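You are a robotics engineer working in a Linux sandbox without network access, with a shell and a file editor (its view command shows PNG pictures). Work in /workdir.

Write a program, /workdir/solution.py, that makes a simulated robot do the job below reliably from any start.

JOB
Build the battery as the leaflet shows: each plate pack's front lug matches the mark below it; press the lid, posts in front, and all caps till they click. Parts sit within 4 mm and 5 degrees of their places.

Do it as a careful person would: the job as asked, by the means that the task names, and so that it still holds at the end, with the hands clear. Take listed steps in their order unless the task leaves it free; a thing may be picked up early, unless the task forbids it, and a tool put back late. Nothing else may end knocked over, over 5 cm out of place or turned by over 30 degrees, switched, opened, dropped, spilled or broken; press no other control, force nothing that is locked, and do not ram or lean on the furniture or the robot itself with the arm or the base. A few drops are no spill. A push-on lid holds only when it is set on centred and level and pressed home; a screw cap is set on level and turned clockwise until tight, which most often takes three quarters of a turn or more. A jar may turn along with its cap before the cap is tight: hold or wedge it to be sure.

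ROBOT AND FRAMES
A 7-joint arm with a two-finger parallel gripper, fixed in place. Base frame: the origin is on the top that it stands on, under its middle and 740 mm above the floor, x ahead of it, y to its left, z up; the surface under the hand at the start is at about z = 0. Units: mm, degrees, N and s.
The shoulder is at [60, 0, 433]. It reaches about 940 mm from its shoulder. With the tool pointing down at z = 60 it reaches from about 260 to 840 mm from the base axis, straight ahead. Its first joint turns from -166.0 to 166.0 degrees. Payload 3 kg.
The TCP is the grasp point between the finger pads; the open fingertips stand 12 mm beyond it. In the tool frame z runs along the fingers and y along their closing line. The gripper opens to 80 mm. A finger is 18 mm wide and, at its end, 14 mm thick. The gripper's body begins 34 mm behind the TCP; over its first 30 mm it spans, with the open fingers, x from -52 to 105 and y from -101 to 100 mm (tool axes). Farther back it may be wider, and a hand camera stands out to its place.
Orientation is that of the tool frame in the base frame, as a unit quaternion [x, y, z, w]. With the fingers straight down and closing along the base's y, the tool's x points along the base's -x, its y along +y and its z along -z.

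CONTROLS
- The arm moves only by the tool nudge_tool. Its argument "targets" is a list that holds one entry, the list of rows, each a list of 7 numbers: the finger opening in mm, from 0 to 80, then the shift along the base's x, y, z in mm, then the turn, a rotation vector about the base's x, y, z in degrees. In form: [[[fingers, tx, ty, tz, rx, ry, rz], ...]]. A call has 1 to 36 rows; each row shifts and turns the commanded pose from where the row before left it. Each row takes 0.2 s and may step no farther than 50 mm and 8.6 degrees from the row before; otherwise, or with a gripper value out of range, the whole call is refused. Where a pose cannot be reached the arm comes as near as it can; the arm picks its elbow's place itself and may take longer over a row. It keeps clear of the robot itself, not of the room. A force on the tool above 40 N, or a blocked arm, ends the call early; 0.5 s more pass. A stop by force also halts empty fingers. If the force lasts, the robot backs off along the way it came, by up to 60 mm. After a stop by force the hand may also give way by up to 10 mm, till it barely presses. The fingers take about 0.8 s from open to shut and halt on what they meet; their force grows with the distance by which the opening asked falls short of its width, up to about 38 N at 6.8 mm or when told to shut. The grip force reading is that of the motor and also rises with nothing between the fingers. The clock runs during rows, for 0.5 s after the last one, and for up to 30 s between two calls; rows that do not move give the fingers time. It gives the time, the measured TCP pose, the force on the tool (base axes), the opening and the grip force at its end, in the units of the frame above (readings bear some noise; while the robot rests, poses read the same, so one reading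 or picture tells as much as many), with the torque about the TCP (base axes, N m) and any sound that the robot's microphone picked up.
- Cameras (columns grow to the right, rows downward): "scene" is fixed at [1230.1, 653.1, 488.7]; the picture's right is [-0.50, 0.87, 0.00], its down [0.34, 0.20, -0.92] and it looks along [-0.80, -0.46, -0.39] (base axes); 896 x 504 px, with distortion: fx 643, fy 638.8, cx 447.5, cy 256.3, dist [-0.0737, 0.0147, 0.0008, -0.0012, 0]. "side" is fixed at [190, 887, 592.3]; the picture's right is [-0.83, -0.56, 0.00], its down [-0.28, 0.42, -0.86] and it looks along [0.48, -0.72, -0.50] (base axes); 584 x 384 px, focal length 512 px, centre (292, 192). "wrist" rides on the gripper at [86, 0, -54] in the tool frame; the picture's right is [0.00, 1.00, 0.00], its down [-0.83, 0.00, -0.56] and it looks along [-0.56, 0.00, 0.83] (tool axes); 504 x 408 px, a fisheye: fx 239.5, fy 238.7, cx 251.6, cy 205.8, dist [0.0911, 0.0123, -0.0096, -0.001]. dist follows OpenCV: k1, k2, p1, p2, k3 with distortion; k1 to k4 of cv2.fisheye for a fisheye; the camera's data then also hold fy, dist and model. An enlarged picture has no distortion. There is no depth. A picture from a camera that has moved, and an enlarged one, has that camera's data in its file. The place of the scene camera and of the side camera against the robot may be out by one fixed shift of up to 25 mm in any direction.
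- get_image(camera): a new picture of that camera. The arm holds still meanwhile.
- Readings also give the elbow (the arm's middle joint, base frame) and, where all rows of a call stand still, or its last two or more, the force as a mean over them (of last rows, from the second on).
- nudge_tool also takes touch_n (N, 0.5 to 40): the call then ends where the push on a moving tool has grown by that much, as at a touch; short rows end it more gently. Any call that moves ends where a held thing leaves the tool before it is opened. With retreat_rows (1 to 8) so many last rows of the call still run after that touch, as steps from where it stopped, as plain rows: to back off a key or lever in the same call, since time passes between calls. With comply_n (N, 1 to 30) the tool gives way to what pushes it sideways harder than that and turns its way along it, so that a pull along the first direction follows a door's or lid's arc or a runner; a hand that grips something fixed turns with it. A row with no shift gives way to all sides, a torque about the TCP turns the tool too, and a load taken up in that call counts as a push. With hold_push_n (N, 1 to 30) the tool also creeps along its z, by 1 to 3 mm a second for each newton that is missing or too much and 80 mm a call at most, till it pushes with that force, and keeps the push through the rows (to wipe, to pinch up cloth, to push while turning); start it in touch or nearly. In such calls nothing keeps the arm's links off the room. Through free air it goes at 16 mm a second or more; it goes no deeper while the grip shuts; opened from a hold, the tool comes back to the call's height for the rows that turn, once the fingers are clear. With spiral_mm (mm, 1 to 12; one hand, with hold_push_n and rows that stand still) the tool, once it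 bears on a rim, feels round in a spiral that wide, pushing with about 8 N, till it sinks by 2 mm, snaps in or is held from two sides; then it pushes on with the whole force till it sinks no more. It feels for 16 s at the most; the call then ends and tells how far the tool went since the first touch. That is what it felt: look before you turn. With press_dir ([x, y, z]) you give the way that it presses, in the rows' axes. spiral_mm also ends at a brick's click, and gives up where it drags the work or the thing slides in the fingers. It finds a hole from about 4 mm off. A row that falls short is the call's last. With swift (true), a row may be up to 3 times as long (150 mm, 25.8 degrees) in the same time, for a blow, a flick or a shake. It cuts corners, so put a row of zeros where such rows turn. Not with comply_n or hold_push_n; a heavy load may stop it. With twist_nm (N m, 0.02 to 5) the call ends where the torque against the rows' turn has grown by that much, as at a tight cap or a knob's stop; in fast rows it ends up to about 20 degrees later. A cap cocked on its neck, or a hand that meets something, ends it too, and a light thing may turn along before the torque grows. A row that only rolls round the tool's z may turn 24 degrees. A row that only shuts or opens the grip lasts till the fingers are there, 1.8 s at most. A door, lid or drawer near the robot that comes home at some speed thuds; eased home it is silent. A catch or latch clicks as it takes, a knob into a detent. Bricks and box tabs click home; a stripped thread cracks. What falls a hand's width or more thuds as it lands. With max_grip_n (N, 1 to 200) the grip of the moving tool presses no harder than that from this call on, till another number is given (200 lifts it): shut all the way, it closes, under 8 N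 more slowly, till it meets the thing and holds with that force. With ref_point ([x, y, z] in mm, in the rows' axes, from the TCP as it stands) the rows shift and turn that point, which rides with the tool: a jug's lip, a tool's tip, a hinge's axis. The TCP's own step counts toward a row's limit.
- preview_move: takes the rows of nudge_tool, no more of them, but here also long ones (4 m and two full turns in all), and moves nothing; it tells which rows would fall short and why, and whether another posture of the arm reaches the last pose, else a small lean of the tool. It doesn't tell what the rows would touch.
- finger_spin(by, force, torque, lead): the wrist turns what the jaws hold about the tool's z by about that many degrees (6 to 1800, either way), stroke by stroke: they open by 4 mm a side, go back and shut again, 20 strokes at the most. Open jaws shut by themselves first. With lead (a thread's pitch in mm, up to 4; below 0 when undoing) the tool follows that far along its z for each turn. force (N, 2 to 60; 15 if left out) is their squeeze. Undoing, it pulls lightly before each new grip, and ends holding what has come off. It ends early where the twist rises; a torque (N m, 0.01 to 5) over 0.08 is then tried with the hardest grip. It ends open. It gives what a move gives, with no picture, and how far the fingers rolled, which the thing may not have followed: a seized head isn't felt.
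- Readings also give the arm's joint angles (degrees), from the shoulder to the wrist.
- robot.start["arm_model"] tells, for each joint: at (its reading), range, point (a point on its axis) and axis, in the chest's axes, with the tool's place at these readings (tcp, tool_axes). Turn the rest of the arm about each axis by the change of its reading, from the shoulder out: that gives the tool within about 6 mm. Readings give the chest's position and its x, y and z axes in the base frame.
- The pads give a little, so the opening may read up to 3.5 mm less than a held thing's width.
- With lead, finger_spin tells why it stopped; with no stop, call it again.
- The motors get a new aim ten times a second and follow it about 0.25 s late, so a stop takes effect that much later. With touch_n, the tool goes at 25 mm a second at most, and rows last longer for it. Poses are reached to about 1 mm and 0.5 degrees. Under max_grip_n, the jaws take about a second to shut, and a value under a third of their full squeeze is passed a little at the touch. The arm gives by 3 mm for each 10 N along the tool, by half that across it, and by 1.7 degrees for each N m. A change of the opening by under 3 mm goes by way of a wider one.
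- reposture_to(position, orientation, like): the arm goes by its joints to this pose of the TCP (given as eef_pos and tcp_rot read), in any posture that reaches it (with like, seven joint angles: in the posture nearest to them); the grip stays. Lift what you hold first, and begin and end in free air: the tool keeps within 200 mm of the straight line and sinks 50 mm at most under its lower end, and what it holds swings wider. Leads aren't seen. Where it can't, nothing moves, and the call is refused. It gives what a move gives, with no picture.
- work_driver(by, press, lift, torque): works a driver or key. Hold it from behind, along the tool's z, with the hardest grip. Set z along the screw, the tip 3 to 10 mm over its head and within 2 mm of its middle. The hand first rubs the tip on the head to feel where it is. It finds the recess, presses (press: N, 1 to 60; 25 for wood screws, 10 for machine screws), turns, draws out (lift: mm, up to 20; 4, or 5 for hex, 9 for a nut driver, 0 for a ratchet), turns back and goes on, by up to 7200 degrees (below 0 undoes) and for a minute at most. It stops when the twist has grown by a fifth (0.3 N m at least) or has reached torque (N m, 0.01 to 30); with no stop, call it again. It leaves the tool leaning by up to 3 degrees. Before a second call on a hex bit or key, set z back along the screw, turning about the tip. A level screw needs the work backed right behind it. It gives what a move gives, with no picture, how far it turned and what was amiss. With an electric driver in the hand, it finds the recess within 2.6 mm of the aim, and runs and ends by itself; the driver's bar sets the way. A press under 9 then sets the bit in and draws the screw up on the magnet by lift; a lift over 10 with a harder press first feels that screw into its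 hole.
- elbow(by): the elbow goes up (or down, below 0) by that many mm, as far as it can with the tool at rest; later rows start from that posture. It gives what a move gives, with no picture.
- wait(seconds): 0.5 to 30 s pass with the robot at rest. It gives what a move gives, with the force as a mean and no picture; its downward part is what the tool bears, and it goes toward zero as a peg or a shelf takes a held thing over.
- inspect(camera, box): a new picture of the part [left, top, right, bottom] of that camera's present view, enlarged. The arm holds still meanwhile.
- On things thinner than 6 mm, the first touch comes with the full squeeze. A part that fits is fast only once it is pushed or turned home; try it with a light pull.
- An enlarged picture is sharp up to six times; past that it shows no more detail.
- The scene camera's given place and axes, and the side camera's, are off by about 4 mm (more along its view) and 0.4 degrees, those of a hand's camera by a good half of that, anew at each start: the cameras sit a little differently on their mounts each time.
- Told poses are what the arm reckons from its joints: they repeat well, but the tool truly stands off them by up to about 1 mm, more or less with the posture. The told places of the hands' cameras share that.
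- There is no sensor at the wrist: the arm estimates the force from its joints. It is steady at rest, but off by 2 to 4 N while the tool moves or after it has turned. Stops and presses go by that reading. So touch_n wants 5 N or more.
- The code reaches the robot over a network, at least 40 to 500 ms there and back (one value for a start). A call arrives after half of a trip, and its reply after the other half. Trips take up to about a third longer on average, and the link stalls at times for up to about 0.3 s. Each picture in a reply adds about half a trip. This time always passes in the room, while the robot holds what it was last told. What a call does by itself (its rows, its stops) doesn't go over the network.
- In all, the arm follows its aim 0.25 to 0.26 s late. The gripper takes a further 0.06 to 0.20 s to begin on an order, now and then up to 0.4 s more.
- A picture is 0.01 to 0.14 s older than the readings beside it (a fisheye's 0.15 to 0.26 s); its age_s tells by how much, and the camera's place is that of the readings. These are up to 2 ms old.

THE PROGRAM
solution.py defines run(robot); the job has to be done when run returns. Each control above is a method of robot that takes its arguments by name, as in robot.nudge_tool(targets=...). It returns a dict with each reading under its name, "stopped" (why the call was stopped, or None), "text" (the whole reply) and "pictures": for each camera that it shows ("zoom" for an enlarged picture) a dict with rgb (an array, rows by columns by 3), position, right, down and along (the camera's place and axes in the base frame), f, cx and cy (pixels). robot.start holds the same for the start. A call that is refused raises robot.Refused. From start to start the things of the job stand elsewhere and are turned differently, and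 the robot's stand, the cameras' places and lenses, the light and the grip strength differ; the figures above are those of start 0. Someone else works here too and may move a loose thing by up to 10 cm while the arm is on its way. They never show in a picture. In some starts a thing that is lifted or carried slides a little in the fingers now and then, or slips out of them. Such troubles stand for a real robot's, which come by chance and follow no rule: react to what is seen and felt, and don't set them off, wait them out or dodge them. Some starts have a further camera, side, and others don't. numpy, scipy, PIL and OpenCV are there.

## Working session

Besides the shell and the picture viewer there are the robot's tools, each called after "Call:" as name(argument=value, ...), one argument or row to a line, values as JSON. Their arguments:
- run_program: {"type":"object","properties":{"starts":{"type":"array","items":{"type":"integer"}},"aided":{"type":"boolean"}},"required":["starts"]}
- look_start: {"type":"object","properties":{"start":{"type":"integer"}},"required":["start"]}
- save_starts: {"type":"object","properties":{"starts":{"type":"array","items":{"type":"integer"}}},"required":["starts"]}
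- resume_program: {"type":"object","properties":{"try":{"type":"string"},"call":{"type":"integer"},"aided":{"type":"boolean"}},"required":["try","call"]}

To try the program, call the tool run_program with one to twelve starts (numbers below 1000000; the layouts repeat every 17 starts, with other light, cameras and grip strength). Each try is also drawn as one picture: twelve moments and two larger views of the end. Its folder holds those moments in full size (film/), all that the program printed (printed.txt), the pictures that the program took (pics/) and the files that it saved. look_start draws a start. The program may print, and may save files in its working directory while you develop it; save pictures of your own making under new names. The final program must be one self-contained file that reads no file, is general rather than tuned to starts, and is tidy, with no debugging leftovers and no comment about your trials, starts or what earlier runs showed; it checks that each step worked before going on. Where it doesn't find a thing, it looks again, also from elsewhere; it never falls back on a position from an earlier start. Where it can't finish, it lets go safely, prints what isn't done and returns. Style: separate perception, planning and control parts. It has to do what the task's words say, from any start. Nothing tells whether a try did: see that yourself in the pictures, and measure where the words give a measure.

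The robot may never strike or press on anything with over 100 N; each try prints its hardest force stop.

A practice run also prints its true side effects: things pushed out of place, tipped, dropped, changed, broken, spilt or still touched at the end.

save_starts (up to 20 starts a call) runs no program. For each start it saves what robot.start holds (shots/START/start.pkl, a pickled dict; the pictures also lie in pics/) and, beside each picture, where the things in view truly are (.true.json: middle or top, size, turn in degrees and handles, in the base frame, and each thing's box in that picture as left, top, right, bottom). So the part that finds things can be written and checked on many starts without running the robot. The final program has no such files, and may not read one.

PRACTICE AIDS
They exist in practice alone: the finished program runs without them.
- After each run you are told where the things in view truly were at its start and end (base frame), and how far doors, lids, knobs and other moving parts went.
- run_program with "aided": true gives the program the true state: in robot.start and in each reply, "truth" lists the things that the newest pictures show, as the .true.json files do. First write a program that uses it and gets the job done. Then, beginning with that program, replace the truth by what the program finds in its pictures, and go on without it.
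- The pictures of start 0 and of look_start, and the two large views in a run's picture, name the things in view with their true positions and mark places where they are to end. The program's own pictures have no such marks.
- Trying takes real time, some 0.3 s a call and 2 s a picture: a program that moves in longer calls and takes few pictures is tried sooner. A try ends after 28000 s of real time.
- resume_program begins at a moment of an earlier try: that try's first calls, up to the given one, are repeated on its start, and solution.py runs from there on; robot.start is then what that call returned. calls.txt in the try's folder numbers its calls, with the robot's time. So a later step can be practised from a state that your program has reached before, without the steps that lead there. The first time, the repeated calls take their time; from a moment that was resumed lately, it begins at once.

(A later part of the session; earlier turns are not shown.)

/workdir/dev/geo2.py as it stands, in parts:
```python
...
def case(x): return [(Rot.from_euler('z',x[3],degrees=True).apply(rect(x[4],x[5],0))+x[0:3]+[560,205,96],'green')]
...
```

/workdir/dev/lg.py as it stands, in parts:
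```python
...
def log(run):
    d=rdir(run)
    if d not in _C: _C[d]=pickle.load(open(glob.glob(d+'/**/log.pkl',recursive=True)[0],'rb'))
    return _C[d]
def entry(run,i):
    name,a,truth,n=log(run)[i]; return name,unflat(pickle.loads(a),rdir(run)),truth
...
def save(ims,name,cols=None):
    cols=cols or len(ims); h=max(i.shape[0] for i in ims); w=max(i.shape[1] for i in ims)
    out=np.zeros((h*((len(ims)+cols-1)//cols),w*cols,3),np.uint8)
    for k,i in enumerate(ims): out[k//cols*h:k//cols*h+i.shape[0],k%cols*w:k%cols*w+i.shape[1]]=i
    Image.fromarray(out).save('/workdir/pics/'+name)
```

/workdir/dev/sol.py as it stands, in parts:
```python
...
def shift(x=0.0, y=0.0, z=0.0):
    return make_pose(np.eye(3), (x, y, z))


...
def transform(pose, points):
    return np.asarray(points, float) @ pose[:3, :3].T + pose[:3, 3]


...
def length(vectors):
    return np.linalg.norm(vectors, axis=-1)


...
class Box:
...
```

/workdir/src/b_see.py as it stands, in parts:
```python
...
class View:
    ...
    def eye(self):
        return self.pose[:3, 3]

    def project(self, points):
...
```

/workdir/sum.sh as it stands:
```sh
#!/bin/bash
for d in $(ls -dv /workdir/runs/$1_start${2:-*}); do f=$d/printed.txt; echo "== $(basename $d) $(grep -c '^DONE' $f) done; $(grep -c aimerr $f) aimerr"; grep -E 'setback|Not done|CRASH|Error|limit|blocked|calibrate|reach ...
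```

Call:
run_program(
  starts=[4,5,12,15,16,17,19,28],
  aided=true,
)

```text
start 4: the program ran to its end; ended at 496 s after 282 calls; force stops 0; side effects: none; picture: runs/011_start4/film.png
truly, at the start (base frame, mm): plate pack middle [835.0, 105.0, 57.0], turned 180.0 degrees; plate pack middle [785.0, 105.0, 57.0], turned 180.0 degrees; plate pack middle [735.0, 105.0, 57.0], turned 180.0 degrees; plate pack middle [385.0, 105.0, 57.0], turned 0.0 degrees; plate pack middle [335.0, 105.0, 57.0], turned 0.0 degrees; plate pack middle [285.0, 105.0, 57.0], turned 0.0 degrees; battery lid middle [781.0, 274.0, 22.0], turned -53.0 degrees; vent cap middle [335.0, 260.0, 21.0], turned 180.0 degrees; vent cap middle [295.0, 260.0, 21.0], turned 180.0 degrees; vent cap middle [255.0, 260.0, 21.0], turned 180.0 degrees; vent cap middle [335.0, 220.0, 21.0], turned 180.0 degrees; vent cap middle [295.0, 220.0, 21.0], turned 180.0 degrees; vent cap middle [255.0, 220.0, 21.0], turned 180.0 degrees; plus post cap middle [442.0, 333.0, 10.0], turned 105.0 degrees; leaflet middle [571.0, -99.0, 133.0], turned 175.0 degrees
truly, at the end (base frame, mm): plate pack middle [524.0, 205.0, 62.0], turned 180.0 degrees; plate pack middle [573.0, 206.0, 62.0], turned 180.0 degrees; plate pack middle [622.0, 206.0, 62.0], turned 180.0 degrees; plate pack middle [597.0, 206.0, 62.0], turned 0.0 degrees; plate pack middle [549.0, 205.0, 62.0], turned 0.0 degrees; plate pack middle [500.0, 205.0, 62.0], turned 0.0 degrees; battery lid middle [561.0, 206.0, 112.0], turned -180.0 degrees; vent cap middle [622.0, 206.0, 136.0], turned 150.0 degrees; vent cap middle [573.0, 206.0, 136.0], turned 120.0 degrees; vent cap middle [549.0, 206.0, 136.0], turned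 120.0 degrees; vent cap middle [598.0, 206.0, 136.0], turned 150.0 degrees; vent cap middle [524.0, 206.0, 136.0], turned 150.0 degrees; vent cap middle [500.0, 206.0, 136.0], turned 120.0 degrees; plus post cap middle [619.0, 239.0, 129.0], turned 105.0 degrees; battery case middle [560.0, 205.0, 52.0], turned -180.0 degrees; leaflet middle [571.0, -99.0, 133.0], turned 175.0 degrees

start 5: the program ran to its end; ended at 429 s after 287 calls; force stops 0; side effects: none; picture: runs/011_start5/film.png
truly, at the start (base frame, mm): plate pack middle [835.0, 105.0, 57.0], turned 180.0 degrees; plate pack middle [785.0, 105.0, 57.0], turned 180.0 degrees; plate pack middle [735.0, 105.0, 57.0], turned 180.0 degrees; plate pack middle [385.0, 105.0, 57.0], turned 0.0 degrees; plate pack middle [335.0, 105.0, 57.0], turned 0.0 degrees; plate pack middle [285.0, 105.0, 57.0], turned 0.0 degrees; battery lid middle [774.0, 270.0, 22.0], turned 80.0 degrees; vent cap middle [335.0, 260.0, 21.0], turned 180.0 degrees; vent cap middle [295.0, 260.0, 21.0], turned 180.0 degrees; vent cap middle [255.0, 260.0, 21.0], turned 180.0 degrees; vent cap middle [335.0, 220.0, 21.0], turned 180.0 degrees; vent cap middle [295.0, 220.0, 21.0], turned 180.0 degrees; vent cap middle [255.0, 220.0, 21.0], turned 180.0 degrees; plus post cap middle [489.0, 324.0, 10.0], turned -137.0 degrees; leaflet middle [580.0, -98.0, 133.0], turned -175.0 degrees
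truly, at the end (base frame, mm): plate pack middle [524.0, 205.0, 62.0], turned 180.0 degrees; plate pack middle [573.0, 206.0, 62.0], turned -180.0 degrees; plate pack middle [621.0, 205.0, 62.0], turned -180.0 degrees; plate pack middle [597.0, 206.0, 62.0], turned 0.0 degrees; plate pack middle [549.0, 206.0, 62.0], turned 0.0 degrees; plate pack middle [500.0, 205.0, 62.0], turned 0.0 degrees; battery lid middle [561.0, 206.0, 112.0], turned -180.0 degrees; vent cap middle [622.0, 206.0, 136.0], turned 150.0 degrees; vent cap middle [573.0, 206.0, 136.0], turned 120.0 degrees; vent cap middle [549.0, 206.0, 136.0], turned 121.0 degrees; vent cap middle [598.0, 206.0, 136.0], turned 150.0 degrees; vent cap middle [524.0, 206.0, 136.0], turned 150.0 degrees; vent cap middle [500.0, 206.0, 136.0], turned 120.0 degrees; plus post cap middle [619.0, 239.0, 129.0], turned 13.0 degrees; battery case middle [560.0, 205.0, 52.0], turned -180.0 degrees; leaflet middle [580.0, -98.0, 133.0], turned -175.0 degrees

start 12: the program ran to its end; ended at 561 s after 325 calls; force stops 0; side effects: none; picture: runs/011_start12/film.png
truly, at the start (base frame, mm): plate pack middle [835.0, 105.0, 57.0], turned 180.0 degrees; plate pack middle [785.0, 105.0, 57.0], turned 180.0 degrees; plate pack middle [735.0, 105.0, 57.0], turned 180.0 degrees; plate pack middle [385.0, 105.0, 57.0], turned 0.0 degrees; plate pack middle [335.0, 105.0, 57.0], turned 0.0 degrees; plate pack middle [285.0, 105.0, 57.0], turned 0.0 degrees; battery lid middle [763.0, 325.0, 22.0], turned 85.0 degrees; vent cap middle [335.0, 260.0, 21.0], turned 180.0 degrees; vent cap middle [295.0, 260.0, 21.0], turned 180.0 degrees; vent cap middle [255.0, 260.0, 21.0], turned 180.0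 degrees; vent cap middle [335.0, 220.0, 21.0], turned 180.0 degrees; vent cap middle [295.0, 220.0, 21.0], turned 180.0 degrees; vent cap middle [255.0, 220.0, 21.0], turned 180.0 degrees; plus post cap middle [508.0, 307.0, 10.0], turned -115.0 degrees; battery case middle [560.0, 205.0, 52.0], turned 180.0 degrees; leaflet middle [650.0, -150.0, 133.0], turned 178.0 degrees
truly, at the end (base frame, mm): plate pack middle [554.0, 101.0, 14.0], turned 90.0 degrees; plate pack middle [573.0, 205.0, 62.0], turned 180.0 degrees; plate pack middle [622.0, 205.0, 62.0], turned 180.0 degrees; plate pack middle [524.0, 205.0, 62.0], turned 180.0 degrees; plate pack middle [598.0, 205.0, 62.0], turned 0.0 degrees; plate pack middle [214.0, 128.0, 13.0], turned -180.0 degrees; battery lid middle [561.0, 206.0, 112.0], turned 180.0 degrees; vent cap middle [622.0, 206.0, 136.0], turned 149.0 degrees; vent cap middle [573.0, 206.0, 136.0], turned 120.0 degrees; vent cap middle [549.0, 206.0, 136.0], turned 120.0 degrees; vent cap middle [598.0, 206.0, 136.0], turned 150.0 degrees; vent cap middle [524.0, 206.0, 136.0], turned 150.0 degrees; vent cap middle [500.0, 206.0, 136.0], turned 120.0 degrees; plus post cap middle [619.0, 239.0, 129.0], turned 45.0 degrees; battery case middle [561.0, 205.0, 52.0], turned -180.0 degrees; leaflet middle [650.0, -150.0, 133.0], turned 178.0 degrees

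start 15: the program ran to its end; ended at 474 s after 279 calls; force stops 0; side effects: none; picture: runs/011_start15/film.png
truly, at the start (base frame, mm): plate pack middle [215.0, 345.0, 57.0], turned 0.0 degrees; plate pack middle [265.0, 345.0, 57.0], turned 0.0 degrees; plate pack middle [315.0, 345.0, 57.0], turned 0.0 degrees; plate pack middle [665.0, 345.0, 57.0], turned 180.0 degrees; plate pack middle [715.0, 345.0, 57.0], turned 180.0 degrees; plate pack middle [765.0, 345.0, 57.0], turned 180.0 degrees; battery lid middle [375.0, 102.0, 22.0], turned 8.0 degrees; vent cap middle [715.0, 190.0, 21.0], turned 0.0 degrees; vent cap middle [755.0, 190.0, 21.0], turned 0.0 degrees; vent cap middle [795.0, 190.0, 21.0], turned 0.0 degrees; vent cap middle [715.0, 230.0, 21.0], turned 0.0 degrees; vent cap middle [755.0, 230.0, 21.0], turned 0.0 degrees; vent cap middle [795.0, 230.0, 21.0], turned 0.0 degrees; plus post cap middle [535.0, 81.0, 10.0], turned 20.0 degrees; leaflet middle [499.0, 554.0, 133.0], turned -10.0 degrees; box of nitrile gloves middle [-30.0, 610.0, 33.0], turned 4.0 degrees
truly, at the end (base frame, mm): plate pack middle [526.0, 246.0, 62.0], turned 0.0 degrees; plate pack middle [479.0, 246.0, 62.0], turned 0.0 degrees; plate pack middle [429.0, 245.0, 62.0], turned 0.0 degrees; plate pack middle [454.0, 245.0, 62.0], turned 180.0 degrees; plate pack middle [502.0, 246.0, 62.0], turned 180.0 degrees; plate pack middle [551.0, 245.0, 62.0], turned -180.0 degrees; battery lid middle [491.0, 245.0, 111.0], turned 0.0 degrees; vent cap middle [430.0, 245.0, 136.0], turned -30.0 degrees; vent cap middle [479.0, 245.0, 136.0], turned -30.0 degrees; vent cap middle [528.0, 245.0, 136.0], turned 0.0 degrees; vent cap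 middle [454.0, 245.0, 136.0], turned -30.0 degrees; vent cap middle [503.0, 245.0, 136.0], turned -30.0 degrees; vent cap middle [552.0, 245.0, 136.0], turned -31.0 degrees; plus post cap middle [433.0, 212.0, 129.0], turned 106.0 degrees; battery case middle [490.0, 245.0, 52.0], turned 0.0 degrees; leaflet middle [499.0, 554.0, 133.0], turned -10.0 degrees

start 16: the program ran to its end; ended at 829 s after 456 calls; force stops 0; side effects: none; picture: runs/011_start16/film.png
truly, at the start (base frame, mm): plate pack middle [215.0, 345.0, 57.0], turned 0.0 degrees; plate pack middle [265.0, 345.0, 57.0], turned 0.0 degrees; plate pack middle [315.0, 345.0, 57.0], turned 0.0 degrees; plate pack middle [665.0, 345.0, 57.0], turned 180.0 degrees; plate pack middle [715.0, 345.0, 57.0], turned 180.0 degrees; plate pack middle [765.0, 345.0, 57.0], turned 180.0 degrees; battery lid middle [395.0, 82.0, 22.0], turned 100.0 degrees; vent cap middle [715.0, 190.0, 21.0], turned 0.0 degrees; vent cap middle [755.0, 190.0, 21.0], turned 0.0 degrees; vent cap middle [795.0, 190.0, 21.0], turned 0.0 degrees; vent cap middle [715.0, 230.0, 21.0], turned 0.0 degrees; vent cap middle [755.0, 230.0, 21.0], turned 0.0 degrees; vent cap middle [795.0, 230.0, 21.0], turned 0.0 degrees; plus post cap middle [579.0, 123.0, 10.0], turned -3.0 degrees; battery case middle [490.0, 245.0, 52.0], turned 0.0 degrees; leaflet middle [541.0, 574.0, 133.0], turned -2.0 degrees
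truly, at the end (base frame, mm): plate pack middle [527.0, 244.0, 62.0], turned 0.0 degrees; plate pack middle [478.0, 245.0, 62.0], turned 0.0 degrees; plate pack middle [430.0, 244.0, 62.0], turned 0.0 degrees; plate pack middle [454.0, 245.0, 62.0], turned 180.0 degrees; plate pack middle [502.0, 245.0, 62.0], turned -180.0 degrees; plate pack middle [551.0, 245.0, 62.0], turned 180.0 degrees; battery lid middle [491.0, 245.0, 112.0], turned 0.0 degrees; vent cap middle [429.0, 245.0, 136.0], turned -33.0 degrees; vent cap middle [454.0, 245.0, 136.0], turned 0.0 degrees; vent cap middle [795.0, 190.0, 21.0], turned 0.0 degrees; vent cap middle [743.0, 270.0, 8.0], turned 154.0 degrees; vent cap middle [478.0, 245.0, 136.0], turned -30.0 degrees; vent cap middle [795.0, 230.0, 21.0], turned 0.0 degrees; plus post cap middle [432.0, 212.0, 130.0], turned -3.0 degrees; battery case middle [491.0, 245.0, 52.0], turned 0.0 degrees; leaflet middle [541.0, 574.0, 133.0], turned -2.0 degrees

start 17: the program ran to its end; ended at 424 s after 281 calls; force stops 0; side effects: none; picture: runs/011_start17/film.png
truly, at the start (base frame, mm): plate pack middle [835.0, 105.0, 57.0], turned 180.0 degrees; plate pack middle [785.0, 105.0, 57.0], turned 180.0 degrees; plate pack middle [735.0, 105.0, 57.0], turned 180.0 degrees; plate pack middle [385.0, 105.0, 57.0], turned 0.0 degrees; plate pack middle [335.0, 105.0, 57.0], turned 0.0 degrees; plate pack middle [285.0, 105.0, 57.0], turned 0.0 degrees; battery lid middle [665.0, 380.0, 22.0], turned 87.0 degrees; vent cap middle [335.0, 260.0, 21.0], turned 180.0 degrees; vent cap middle [295.0, 260.0, 21.0], turned 180.0 degrees; vent cap middle [255.0, 260.0, 21.0], turned 180.0 degrees; vent cap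 middle [335.0, 220.0, 21.0], turned 180.0 degrees; vent cap middle [295.0, 220.0, 21.0], turned 180.0 degrees; vent cap middle [255.0, 220.0, 21.0], turned 180.0 degrees; plus post cap middle [493.0, 359.0, 10.0], turned 172.0 degrees
truly, at the end (base frame, mm): plate pack middle [525.0, 205.0, 62.0], turned -180.0 degrees; plate pack middle [572.0, 205.0, 62.0], turned -180.0 degrees; plate pack middle [621.0, 205.0, 62.0], turned -180.0 degrees; plate pack middle [597.0, 205.0, 62.0], turned 0.0 degrees; plate pack middle [548.0, 206.0, 62.0], turned 0.0 degrees; plate pack middle [500.0, 205.0, 62.0], turned 0.0 degrees; battery lid middle [561.0, 206.0, 111.0], turned -180.0 degrees; vent cap middle [622.0, 206.0, 136.0], turned 150.0 degrees; vent cap middle [573.0, 206.0, 136.0], turned 120.0 degrees; vent cap middle [549.0, 206.0, 136.0], turned 121.0 degrees; vent cap middle [598.0, 206.0, 136.0], turned 150.0 degrees; vent cap middle [524.0, 206.0, 136.0], turned 150.0 degrees; vent cap middle [500.0, 206.0, 136.0], turned 120.0 degrees; plus post cap middle [619.0, 239.0, 129.0], turned -159.0 degrees; battery case middle [560.0, 205.0, 52.0], turned -180.0 degrees; leaflet middle [471.0, -106.0, 133.0], turned 167.0 degrees

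start 19: the program ran to its end; ended at 510 s after 309 calls; force stops 0; side effects: none; picture: runs/011_start19/film.png
truly, at the start (base frame, mm): plate pack middle [835.0, 105.0, 57.0], turned 180.0 degrees; plate pack middle [785.0, 105.0, 57.0], turned 180.0 degrees; plate pack middle [735.0, 105.0, 57.0], turned 180.0 degrees; plate pack middle [385.0, 105.0, 57.0], turned 0.0 degrees; plate pack middle [335.0, 105.0, 57.0], turned 0.0 degrees; plate pack middle [285.0, 105.0, 57.0], turned 0.0 degrees; battery lid middle [746.0, 340.0, 22.0], turned -92.0 degrees; vent cap middle [335.0, 260.0, 21.0], turned 180.0 degrees; vent cap middle [295.0, 260.0, 21.0], turned 180.0 degrees; vent cap middle [255.0, 260.0, 21.0], turned 180.0 degrees; vent cap middle [335.0, 220.0, 21.0], turned 180.0 degrees; vent cap middle [295.0, 220.0, 21.0], turned 180.0 degrees; vent cap middle [255.0, 220.0, 21.0], turned 180.0 degrees; plus post cap middle [540.0, 377.0, 10.0], turned -26.0 degrees; battery case middle [560.0, 205.0, 52.0], turned 180.0 degrees; leaflet middle [599.0, -145.0, 133.0], turned 176.0 degrees
truly, at the end (base frame, mm): plate pack middle [524.0, 205.0, 62.0], turned 180.0 degrees; plate pack middle [572.0, 205.0, 62.0], turned 180.0 degrees; plate pack middle [621.0, 205.0, 62.0], turned -180.0 degrees; plate pack middle [385.0, 77.0, 67.0], turned 1.0 degrees; plate pack middle [597.0, 206.0, 62.0], turned 0.0 degrees; plate pack middle [548.0, 205.0, 62.0], turned 0.0 degrees; battery lid middle [561.0, 206.0, 112.0], turned -180.0 degrees; vent cap middle [622.0, 206.0, 136.0], turned 150.0 degrees; vent cap middle [573.0, 206.0, 136.0], turned 120.0 degrees; vent cap middle [549.0, 206.0, 136.0], turned 122.0 degrees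; vent cap middle [598.0, 206.0, 136.0], turned 150.0 degrees; vent cap middle [524.0, 206.0, 136.0], turned 149.0 degrees; vent cap middle [500.0, 206.0, 136.0], turned 120.0 degrees; plus post cap middle [619.0, 239.0, 129.0], turned 34.0 degrees; battery case middle [560.0, 205.0, 52.0], turned -180.0 degrees; leaflet middle [599.0, -145.0, 133.0], turned 176.0 degrees

start 28: the program ran to its end; ended at 535 s after 320 calls; force stops 0; side effects: none; picture: runs/011_start28/film.png
truly, at the start (base frame, mm): plate pack middle [105.0, -785.0, 57.0], turned 90.0 degrees; plate pack middle [105.0, -735.0, 57.0], turned 90.0 degrees; plate pack middle [105.0, -685.0, 57.0], turned 90.0 degrees; plate pack middle [105.0, -335.0, 57.0], turned -90.0 degrees; plate pack middle [105.0, -285.0, 57.0], turned -90.0 degrees; plate pack middle [105.0, -235.0, 57.0], turned -90.0 degrees; battery lid middle [274.0, -716.0, 22.0], turned 90.0 degrees; vent cap middle [260.0, -285.0, 21.0], turned 90.0 degrees; vent cap middle [260.0, -245.0, 21.0], turned 90.0 degrees; vent cap middle [260.0, -205.0, 21.0], turned 90.0 degrees; vent cap middle [220.0, -285.0, 21.0], turned 90.0 degrees; vent cap middle [220.0, -245.0, 21.0], turned 90.0 degrees; vent cap middle [220.0, -205.0, 21.0], turned 90.0 degrees; plus post cap middle [330.0, -458.0, 10.0], turned -21.0 degrees; leaflet middle [-99.0, -557.0, 133.0], turned 80.0 degrees; battery case middle [205.0, -510.0, 52.0], turned 90.0 degrees
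truly, at the end (base frame, mm): plate pack middle [205.0, -474.0, 62.0], turned 90.0 degrees; plate pack middle [205.0, -522.0, 62.0], turned 90.0 degrees; plate pack middle [206.0, -572.0, 62.0], turned 90.0 degrees; plate pack middle [205.0, -547.0, 62.0], turned -90.0 degrees; plate pack middle [205.0, -498.0, 62.0], turned -90.0 degrees; plate pack middle [205.0, -450.0, 62.0], turned -90.0 degrees; battery lid middle [206.0, -511.0, 111.0], turned 90.0 degrees; vent cap middle [206.0, -572.0, 136.0], turned 60.0 degrees; vent cap middle [206.0, -523.0, 136.0], turned 60.0 degrees; vent cap middle [205.0, -474.0, 136.0], turned 60.0 degrees; vent cap middle [206.0, -548.0, 136.0], turned 60.0 degrees; vent cap middle [205.0, -499.0, 136.0], turned 59.0 degrees; vent cap middle [205.0, -450.0, 136.0], turned 60.0 degrees; plus post cap middle [239.0, -569.0, 129.0], turned 131.0 degrees; battery case middle [205.0, -511.0, 52.0], turned 90.0 degrees; leaflet middle [-99.0, -557.0, 133.0], turned 80.0 degrees
```

```bash
cd /workdir; ./sum.sh 011 | grep -v calib
```

```text
== 011_start4 14 done; 0 aimerr
== 011_start5 14 done; 0 aimerr
== 011_start12 12 done; 0 aimerr
  #69 t120.2 n15 [529.8, 203.8, 228.5] F[0.5, -0.5, -1.1] g0.0/28.0  stopped in row 15: the held thing left the tool; the commanded pose is now the measured one {'heard':
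setback: the arm was stopped on its way
setback: odd pose
  #124 t225.5 n5 [286.4, 105.7, 138.2] F[1.4, 1.5, -2.2] g0.0/28.3  stopped in row 5: the held thing left the tool; the commanded pose is now the measured one 
setback: the arm was stopped on its way
  #146 t261.2 n11 [442.7, 168.2, 229.5] F[1.3, 3.1, -1.2] g0.0/27.5  stopped in row 7: the held thing left the tool; the commanded pose is now the measured one 
setback: the arm was stopped on its way
setback: odd pose
setback: no plate pack in sight
setback: odd pose
setback: no plate pack in sight
== 011_start15 14 done; 2 aimerr
== 011_start16 11 done; 4 aimerr
  #87 t162.3 n12 [534.5, 284.9, 229.9] F[-1.0, 0.7, 1.2] g0.0/19.4  stopped in row 9: the held thing left the tool; the commanded pose is now the measured one {'heard': '
setback: the arm was stopped on its way
  #205 t381.9 n14 [559.2, 256.2, 194.5] F[-1.2, 1.4, -1.8] g0.0/18.9  stopped in row 11: the held thing left the tool; the commanded pose is now the measured one {'heard'
setback: the arm was stopped on its way
setback: the fingers met something
setback: the fingers met something
setback: the fingers met something
setback: the fingers met something
setback: the fingers met something
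setback: the fingers met something
setback: the fingers met something
setback: the fingers met something
setback: the fingers met something
== 011_start17 14 done; 0 aimerr
== 011_start19 13 done; 2 aimerr
  #87 t148.0 n12 [454.4, 137.2, 228.7] F[0.6, 0.3, -0.9] g0.0/21.0  stopped in row 7: the held thing left the tool; the commanded pose is now the measured one 
setback: the arm was stopped on its way
setback: no plate pack in sight
setback: no plate pack in sight
== 011_start28 14 done; 3 aimerr
setback: the lid is not where it was
```

```bash
cd /workdir; for d in $(ls -dv runs/011_*); do echo "$d grip $(grep -o 'g46.0/[0-9.]*' $d/printed.txt | head -1) minsupport $(grep ^fit_held $d/printed.txt | awk '{print $5}' | sort | head -2 | tr '\n' ' ')"; python3 - $d <<'E'
import re,sys,numpy as np
for l in open(sys.argv[1]+'/printed.txt'):
    m=re.match(r'fit_held\[(\d+)\].*support ([\d.]+) slide \[(.*?)\] (.*) mid.*ERR \[(.*?)\] .* tilt (\d+)',l)
    if m:
        s=np.array(m[3].split(),float); e=np.array(m[5].split(),float)
        if abs(s[:3]).max()>1.8 or abs(s[4])>2 or abs(e).max()>2: print('   ',m[1],m[4],m[2],'slide',s[[0,2,4]],'err',e,'truetilt',m[6])
E
done; grep -h "left the tool" runs/011*/printed.txt | grep -o "{.*"; cd dev; python3 - <<'E'
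from lg import *
for r in ((11,12),(11,16),(11,19)):
    print(r,[(i,e[3]) for i,e in enumerate(log(r)) if e[0]=='spot_parts'][:6])
E
```

```text
runs/011_start4 grip  minsupport 0.86 0.91 
    42 vent cap 1.00 slide [ 1.69 -0.41 -1.42] err [-2.4  0.5  0.4] truetilt 0
    46 vent cap 1.00 slide [ 2.29 -0.84 -1.2 ] err [-1.7 -0.1  0.5] truetilt 0
runs/011_start5 grip g46.0/39.8 minsupport 0.89 0.92 
    14 plate pack 0.92 slide [0.37 2.77 0.36] err [ 0.9 -0.7  0.3] truetilt 0
    34 lid 0.89 slide [ 1.24  2.73 -0.43] err [ 0.5 -0.5  0.6] truetilt 0
runs/011_start12 grip  minsupport 0.85 0.91 
    10 plate pack 0.91 slide [0.   2.6  0.27] err [-0.7  0.3  0.3] truetilt 0
    56 vent cap 1.00 slide [ 1.55 -1.06 -2.27] err [-1.1  0.7  1.6] truetilt 1
runs/011_start15 grip g46.0/29.7 minsupport 0.90 0.91 
    45 vent cap 1.00 slide [ 1.84 -1.48 -1.28] err [-1.2  0.2  1.2] truetilt 0
runs/011_start16 grip  minsupport 0.88 0.91 
    24 plate pack 0.96 slide [ -1.04   1.44 -11.95] err [ 1.   0.5 -0.1] truetilt 12
runs/011_start17 grip  minsupport 0.88 0.89 
runs/011_start19 grip  minsupport 0.86 0.89 
    18 plate pack 0.93 slide [-0.01  3.14  0.76] err [-0.4 -0.6  0.2] truetilt 1
    25 plate pack 0.91 slide [0.39 4.07 0.22] err [-0.  -1.  -0.1] truetilt 0
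    54 vent cap 0.86 slide [-2.32  1.33 -0.11] err [ 1.1  0.2 -1.6] truetilt 0
runs/011_start28 grip  minsupport 0.86 0.92 
    56 vent cap 1.00 slide [ 1.99 -1.2  -1.27] err [0.9 1.2 1.7] truetilt 0
{'heard': 'thud'}
{'heard': 'thud'}
{'heard': 'thud'}
(11, 12) [(7, 25), (18, 81), (29, 136), (32, 158), (33, 170)]
(11, 16) [(6, 25), (21, 99), (44, 217), (55, 277), (58, 297), (61, 316)]
(11, 19) [(7, 25), (22, 99), (31, 146)]
```

```bash
cd /workdir; for d in $(ls -dv runs/011_*); do echo -n "$d $(grep -o 'g4[56].[0-9]/[0-9.]*' $d/printed.txt | head -1); "; done; cd dev; python3 - <<'E'
from lg import *
ims=[]
for r,i,p in (((11,12),18,(554,101,14)),((11,12),32,(214,128,13)),((11,16),21,(520,300,60)),((11,16),44,(743,270,8)),((11,19),22,(385,77,67))):
    n,a,t=entry(r,i)
    print(r,[(x['name'][:5],x['centre'],x['yaw'],x['tilt']) for x in t if length(np.array(x['centre'])-p)<60 and x['name']!='battery case'])
    vs=sorted(a[0],key=lambda v:length(v.project([p])[0]-v.size/2))[:2]
    for v in vs:
        c=v.project([p])[0]; M=np.array([[2.5,0,190-2.5*c[0]],[0,2.5,190-2.5*c[1]]])
        ims.append(cv2.warpAffine(np.clip(v.image,0,255).astype(np.uint8),M,(380,380),flags=cv2.INTER_CUBIC))
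save(ims[::2]+ims[1::2],'v1.png',5)
E
grep -B7 -m1 "fingers met" ../runs/011_start16/printed.txt | cut -c1-200;  grep -h -B1 aimerr ../runs/011_start{15,28}/printed.txt | cut -c1-150 | head -8; grep -B2 "lid is not" ../runs/011_start28/printed.txt | cut -c1-200
```

```text
runs/011_start4 g45.9/44.1; runs/011_start5 g46.0/39.8; runs/011_start12 g45.8/35.9; runs/011_start15 g46.0/29.7; runs/011_start16 g45.9/23.9; runs/011_start17 g45.9/34.0; runs/011_start19 g45.9/39.2; runs/011_start28 g45.8/41.2; (11, 12) [('plate', [554.0, 101.0, 14.0], 90.0, 91)]
(11, 12) [('plate', [214.0, 128.0, 13.0], -180.0, 96)]
(11, 16) [('plate', [526.0, 244.0, 63.0], 0.0, 0)]
(11, 16) [('vent ', [743.0, 270.0, 8.0], 154.0, 90), ('vent ', [755.0, 230.0, 21.0], 0.0, 0)]
(11, 19) [('plate', [385.0, 77.0, 67.0], 2.0, 49), ('plate', [335.0, 105.0, 57.0], 0.0, 0)]
  #259 t478.2 nudge n12 [742.8, 266.1, 214.0] F[2.2, 2.0, 0.5] g40.3/0.0 q[11, 48, 13, 79, -11, 54, -32] e[340, 76, 582]   
fit_resting[53] @260 (0.0s) views 1 support 0.65 vent cap mid [742.7 267.8   3.6] yaw 0.0 tilt 0.0 | ERR [-0.3 -2.2 -4.4] true yaw 154.0 tilt 90
  #261 t481.1 nudge n7 [743.7, 267.7, 43.9] F[1.5, 1.9, -0.1] g40.3/0.1 q[14, 68, 10, 68, -13, 44, -31] e[371, 93, 471]   
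fit_resting[54] @262 (0.0s) views 2 support 0.67 vent cap mid [743.  269.4   0.7] yaw 0.0 tilt 0.0 | ERR [ 0.  -0.6 -7.3] true yaw 154.0 tilt 90
  #263 t483.4 nudge n4 [744.1, 268.9, 30.5] F[0.9, 0.9, 2.9] g28.2/0.1 q[14, 70, 10, 66, -13, 43, -31] e[370, 94, 460]   
  #264 t485.0 nudge n4 [743.4, 269.7, 30.6] F[0.3, 1.9, 3.8] g27.9/0.1 q[14, 70, 10, 66, -13, 43, -31] e[370, 94, 460]   
  #265 t486.5 nudge n6 [743.7, 269.5, 30.5] F[-0.8, -0.4, 0.6] g28.2/0.0 q[14, 70, 9, 66, -14, 43, -31] e[370, 95, 460]  stopped in row 3: TOUCH 
setback: the fingers met something
  #167 t293.4 nudge n6 [430.0, 245.1, 148.8] F[-2.4, 0.0, -1.4] g14.1/29.9 q[43, 18, -8, 146, 11, 14, 24] e[198, 114, 706] held [ 1.  -0.2 12.8] tilt 
   aimerr [-1.5  0.3  0.  -0.  -0.1  0.3]
--
  #168 t294.7 nudge n3 [430.0, 245.1, 148.8] F[-2.7, 0.2, -2.0] g14.1/29.9 q[43, 18, -8, 146, 11, 14, 24] e[198, 114, 706] held [ 1.  -0.2 12.8] tilt 
   aimerr [-1.5  0.3  0.  -0.  -0.1  0.3]
--
  #316 t528.8 nudge n3 [238.3, -569.1, 138.8] F[-4.7, 6.0, 11.7] g17.9/41.6 q[-97, 38, 23, 116, -16, 27, -64] e[58, -258, 634] held [0.5 0.1 9.8] tilt
   aimerr [-1.7  0.2  4.6 -0.1 -0.1 -0.1]
  #135 t240.3 nudge n6 [275.1, -717.2, 68.5] F[3.1, -1.2, 0.7] g59.8/0.1 q[-81, 68, 12, 65, -15, 47, 23] e[125, -317, 473]   
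fit_resting[32] @136 (0.1s) views 2 support 0.45 lid mid [ 275.5 -717.1   21.8] yaw 89.8 tilt 0.0 | ERR [-73.5  46.9  -0.2] true yaw 90.0 tilt 0
setback: the lid is not where it was
```

View /workdir/pics/v1.png

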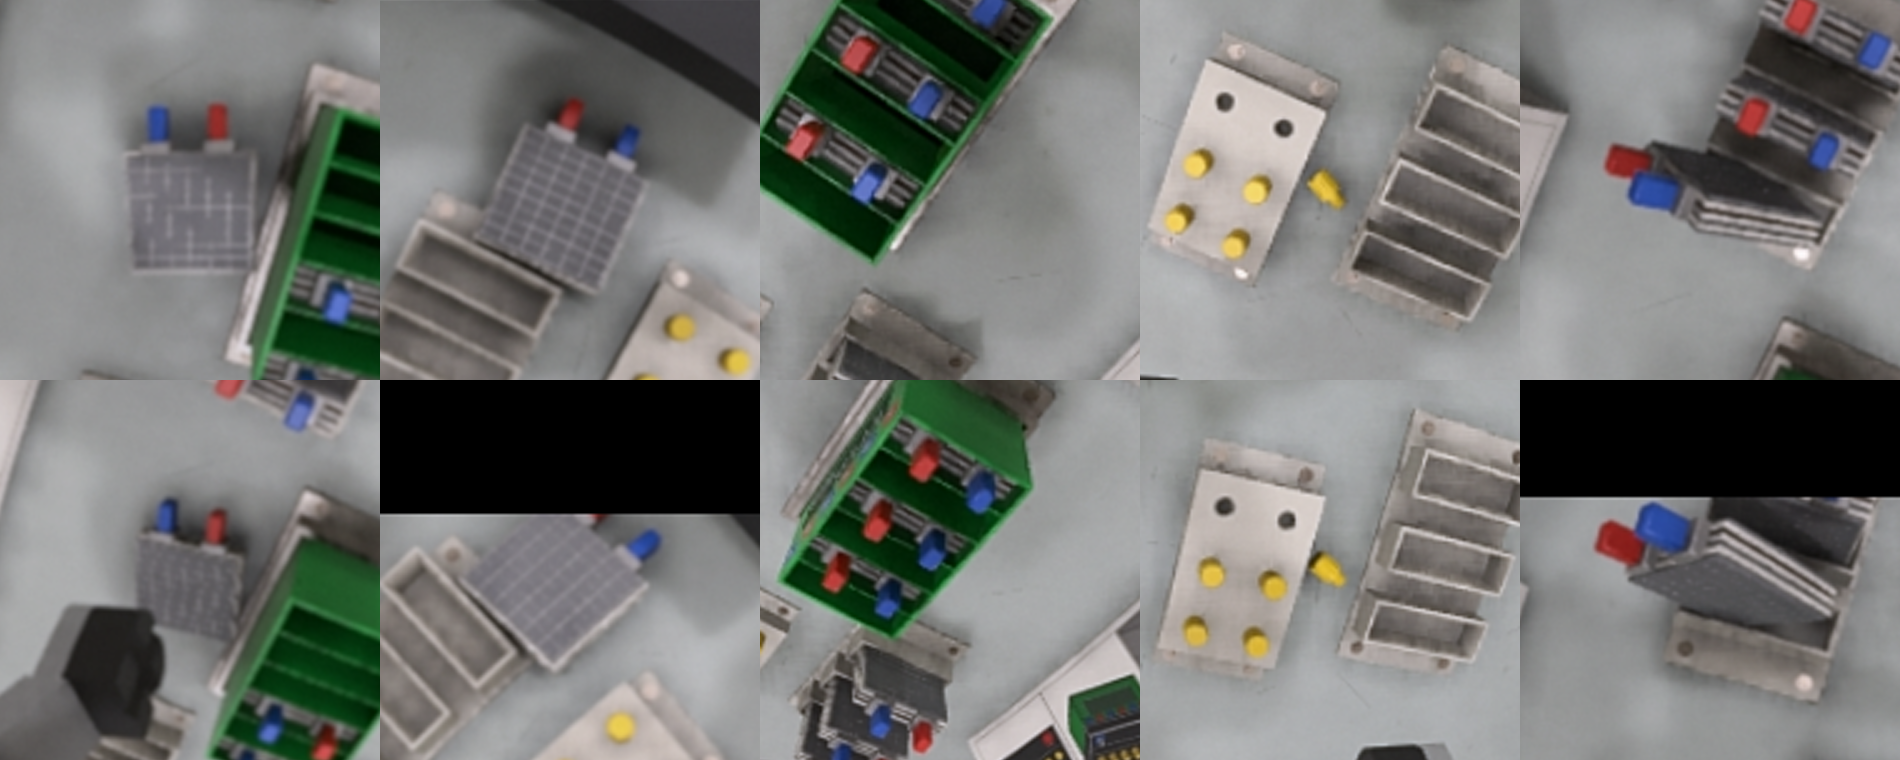

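```bash
cd /workdir/dev; cat > t5.py <<'E'
from lg import *
n,a,t=entry((11,16),44); case=a[1]; B=case@shift(z=-96)
def wire(v,boxes,p,sc=3.2,S=620):
    c=v.project([transform(B,p)])[0]; M=np.array([[sc,0,S/2-sc*c[0]],[0,sc,S/2-sc*c[1]]])
    im=cv2.warpAffine(np.clip(v.image,0,255).astype(np.uint8),M,(S,S),flags=cv2.INTER_CUBIC)
    for b,col in boxes:
        l,h=b.low,b.high
        C=np.array([(l[0],l[1],h[2]),(h[0],l[1],h[2]),(h[0],h[1],h[2]),(l[0],h[1],h[2]),(l[0],l[1],h[2])],float)
        P=np.vstack([np.linspace(C[i],C[i+1],8) for i in range(4)])
        q=v.project(transform(b.pose,P))@M[:,:2].T+M[:,2]
        cv2.polylines(im,[(q*16).astype(np.int32)],False,col,1,cv2.LINE_AA,4)
    return im
R,G,Bl=(255,0,0),(0,200,0),(0,0,255)
boxes=[(Box((-14.5,-43.5,0),(14.5,43.5,31),B@shift(x,100)),R) for x in (175,225,275)]+[(Box((-85,-46,0),(85,46,6),B@shift(225,100)),Bl),
 (Box((-58,-38,0),(58,38,18),B@shift(265,-35)),R),(Box((-74,-38,0),(74,38,5),B@shift(265,-35)),Bl),(Box((-105,-58,0),(105,58,6),B),Bl),(Box((-85,-52,0),(85,52,22),B),R),
 (Box((-120,-120,0),(150,120,12)),G)]
ims=[]
for p in ((240,35,10),(60,0,10)):
    vs=sorted(a[0],key=lambda v:length(v.eye-transform(B,p)))
    ims+=[wire(v,boxes,p) for v in vs[:3 if p[0]>100 else 2]]
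n,a,t=entry((11,12),32); B=np.eye(4)
ims.append(wire(entry((11,12),0)[1][0],boxes[-1:],(60,0,40),2.5))
save(ims,'v1.png',3)
E
python3 t5.py
```

```text
(no output)
```

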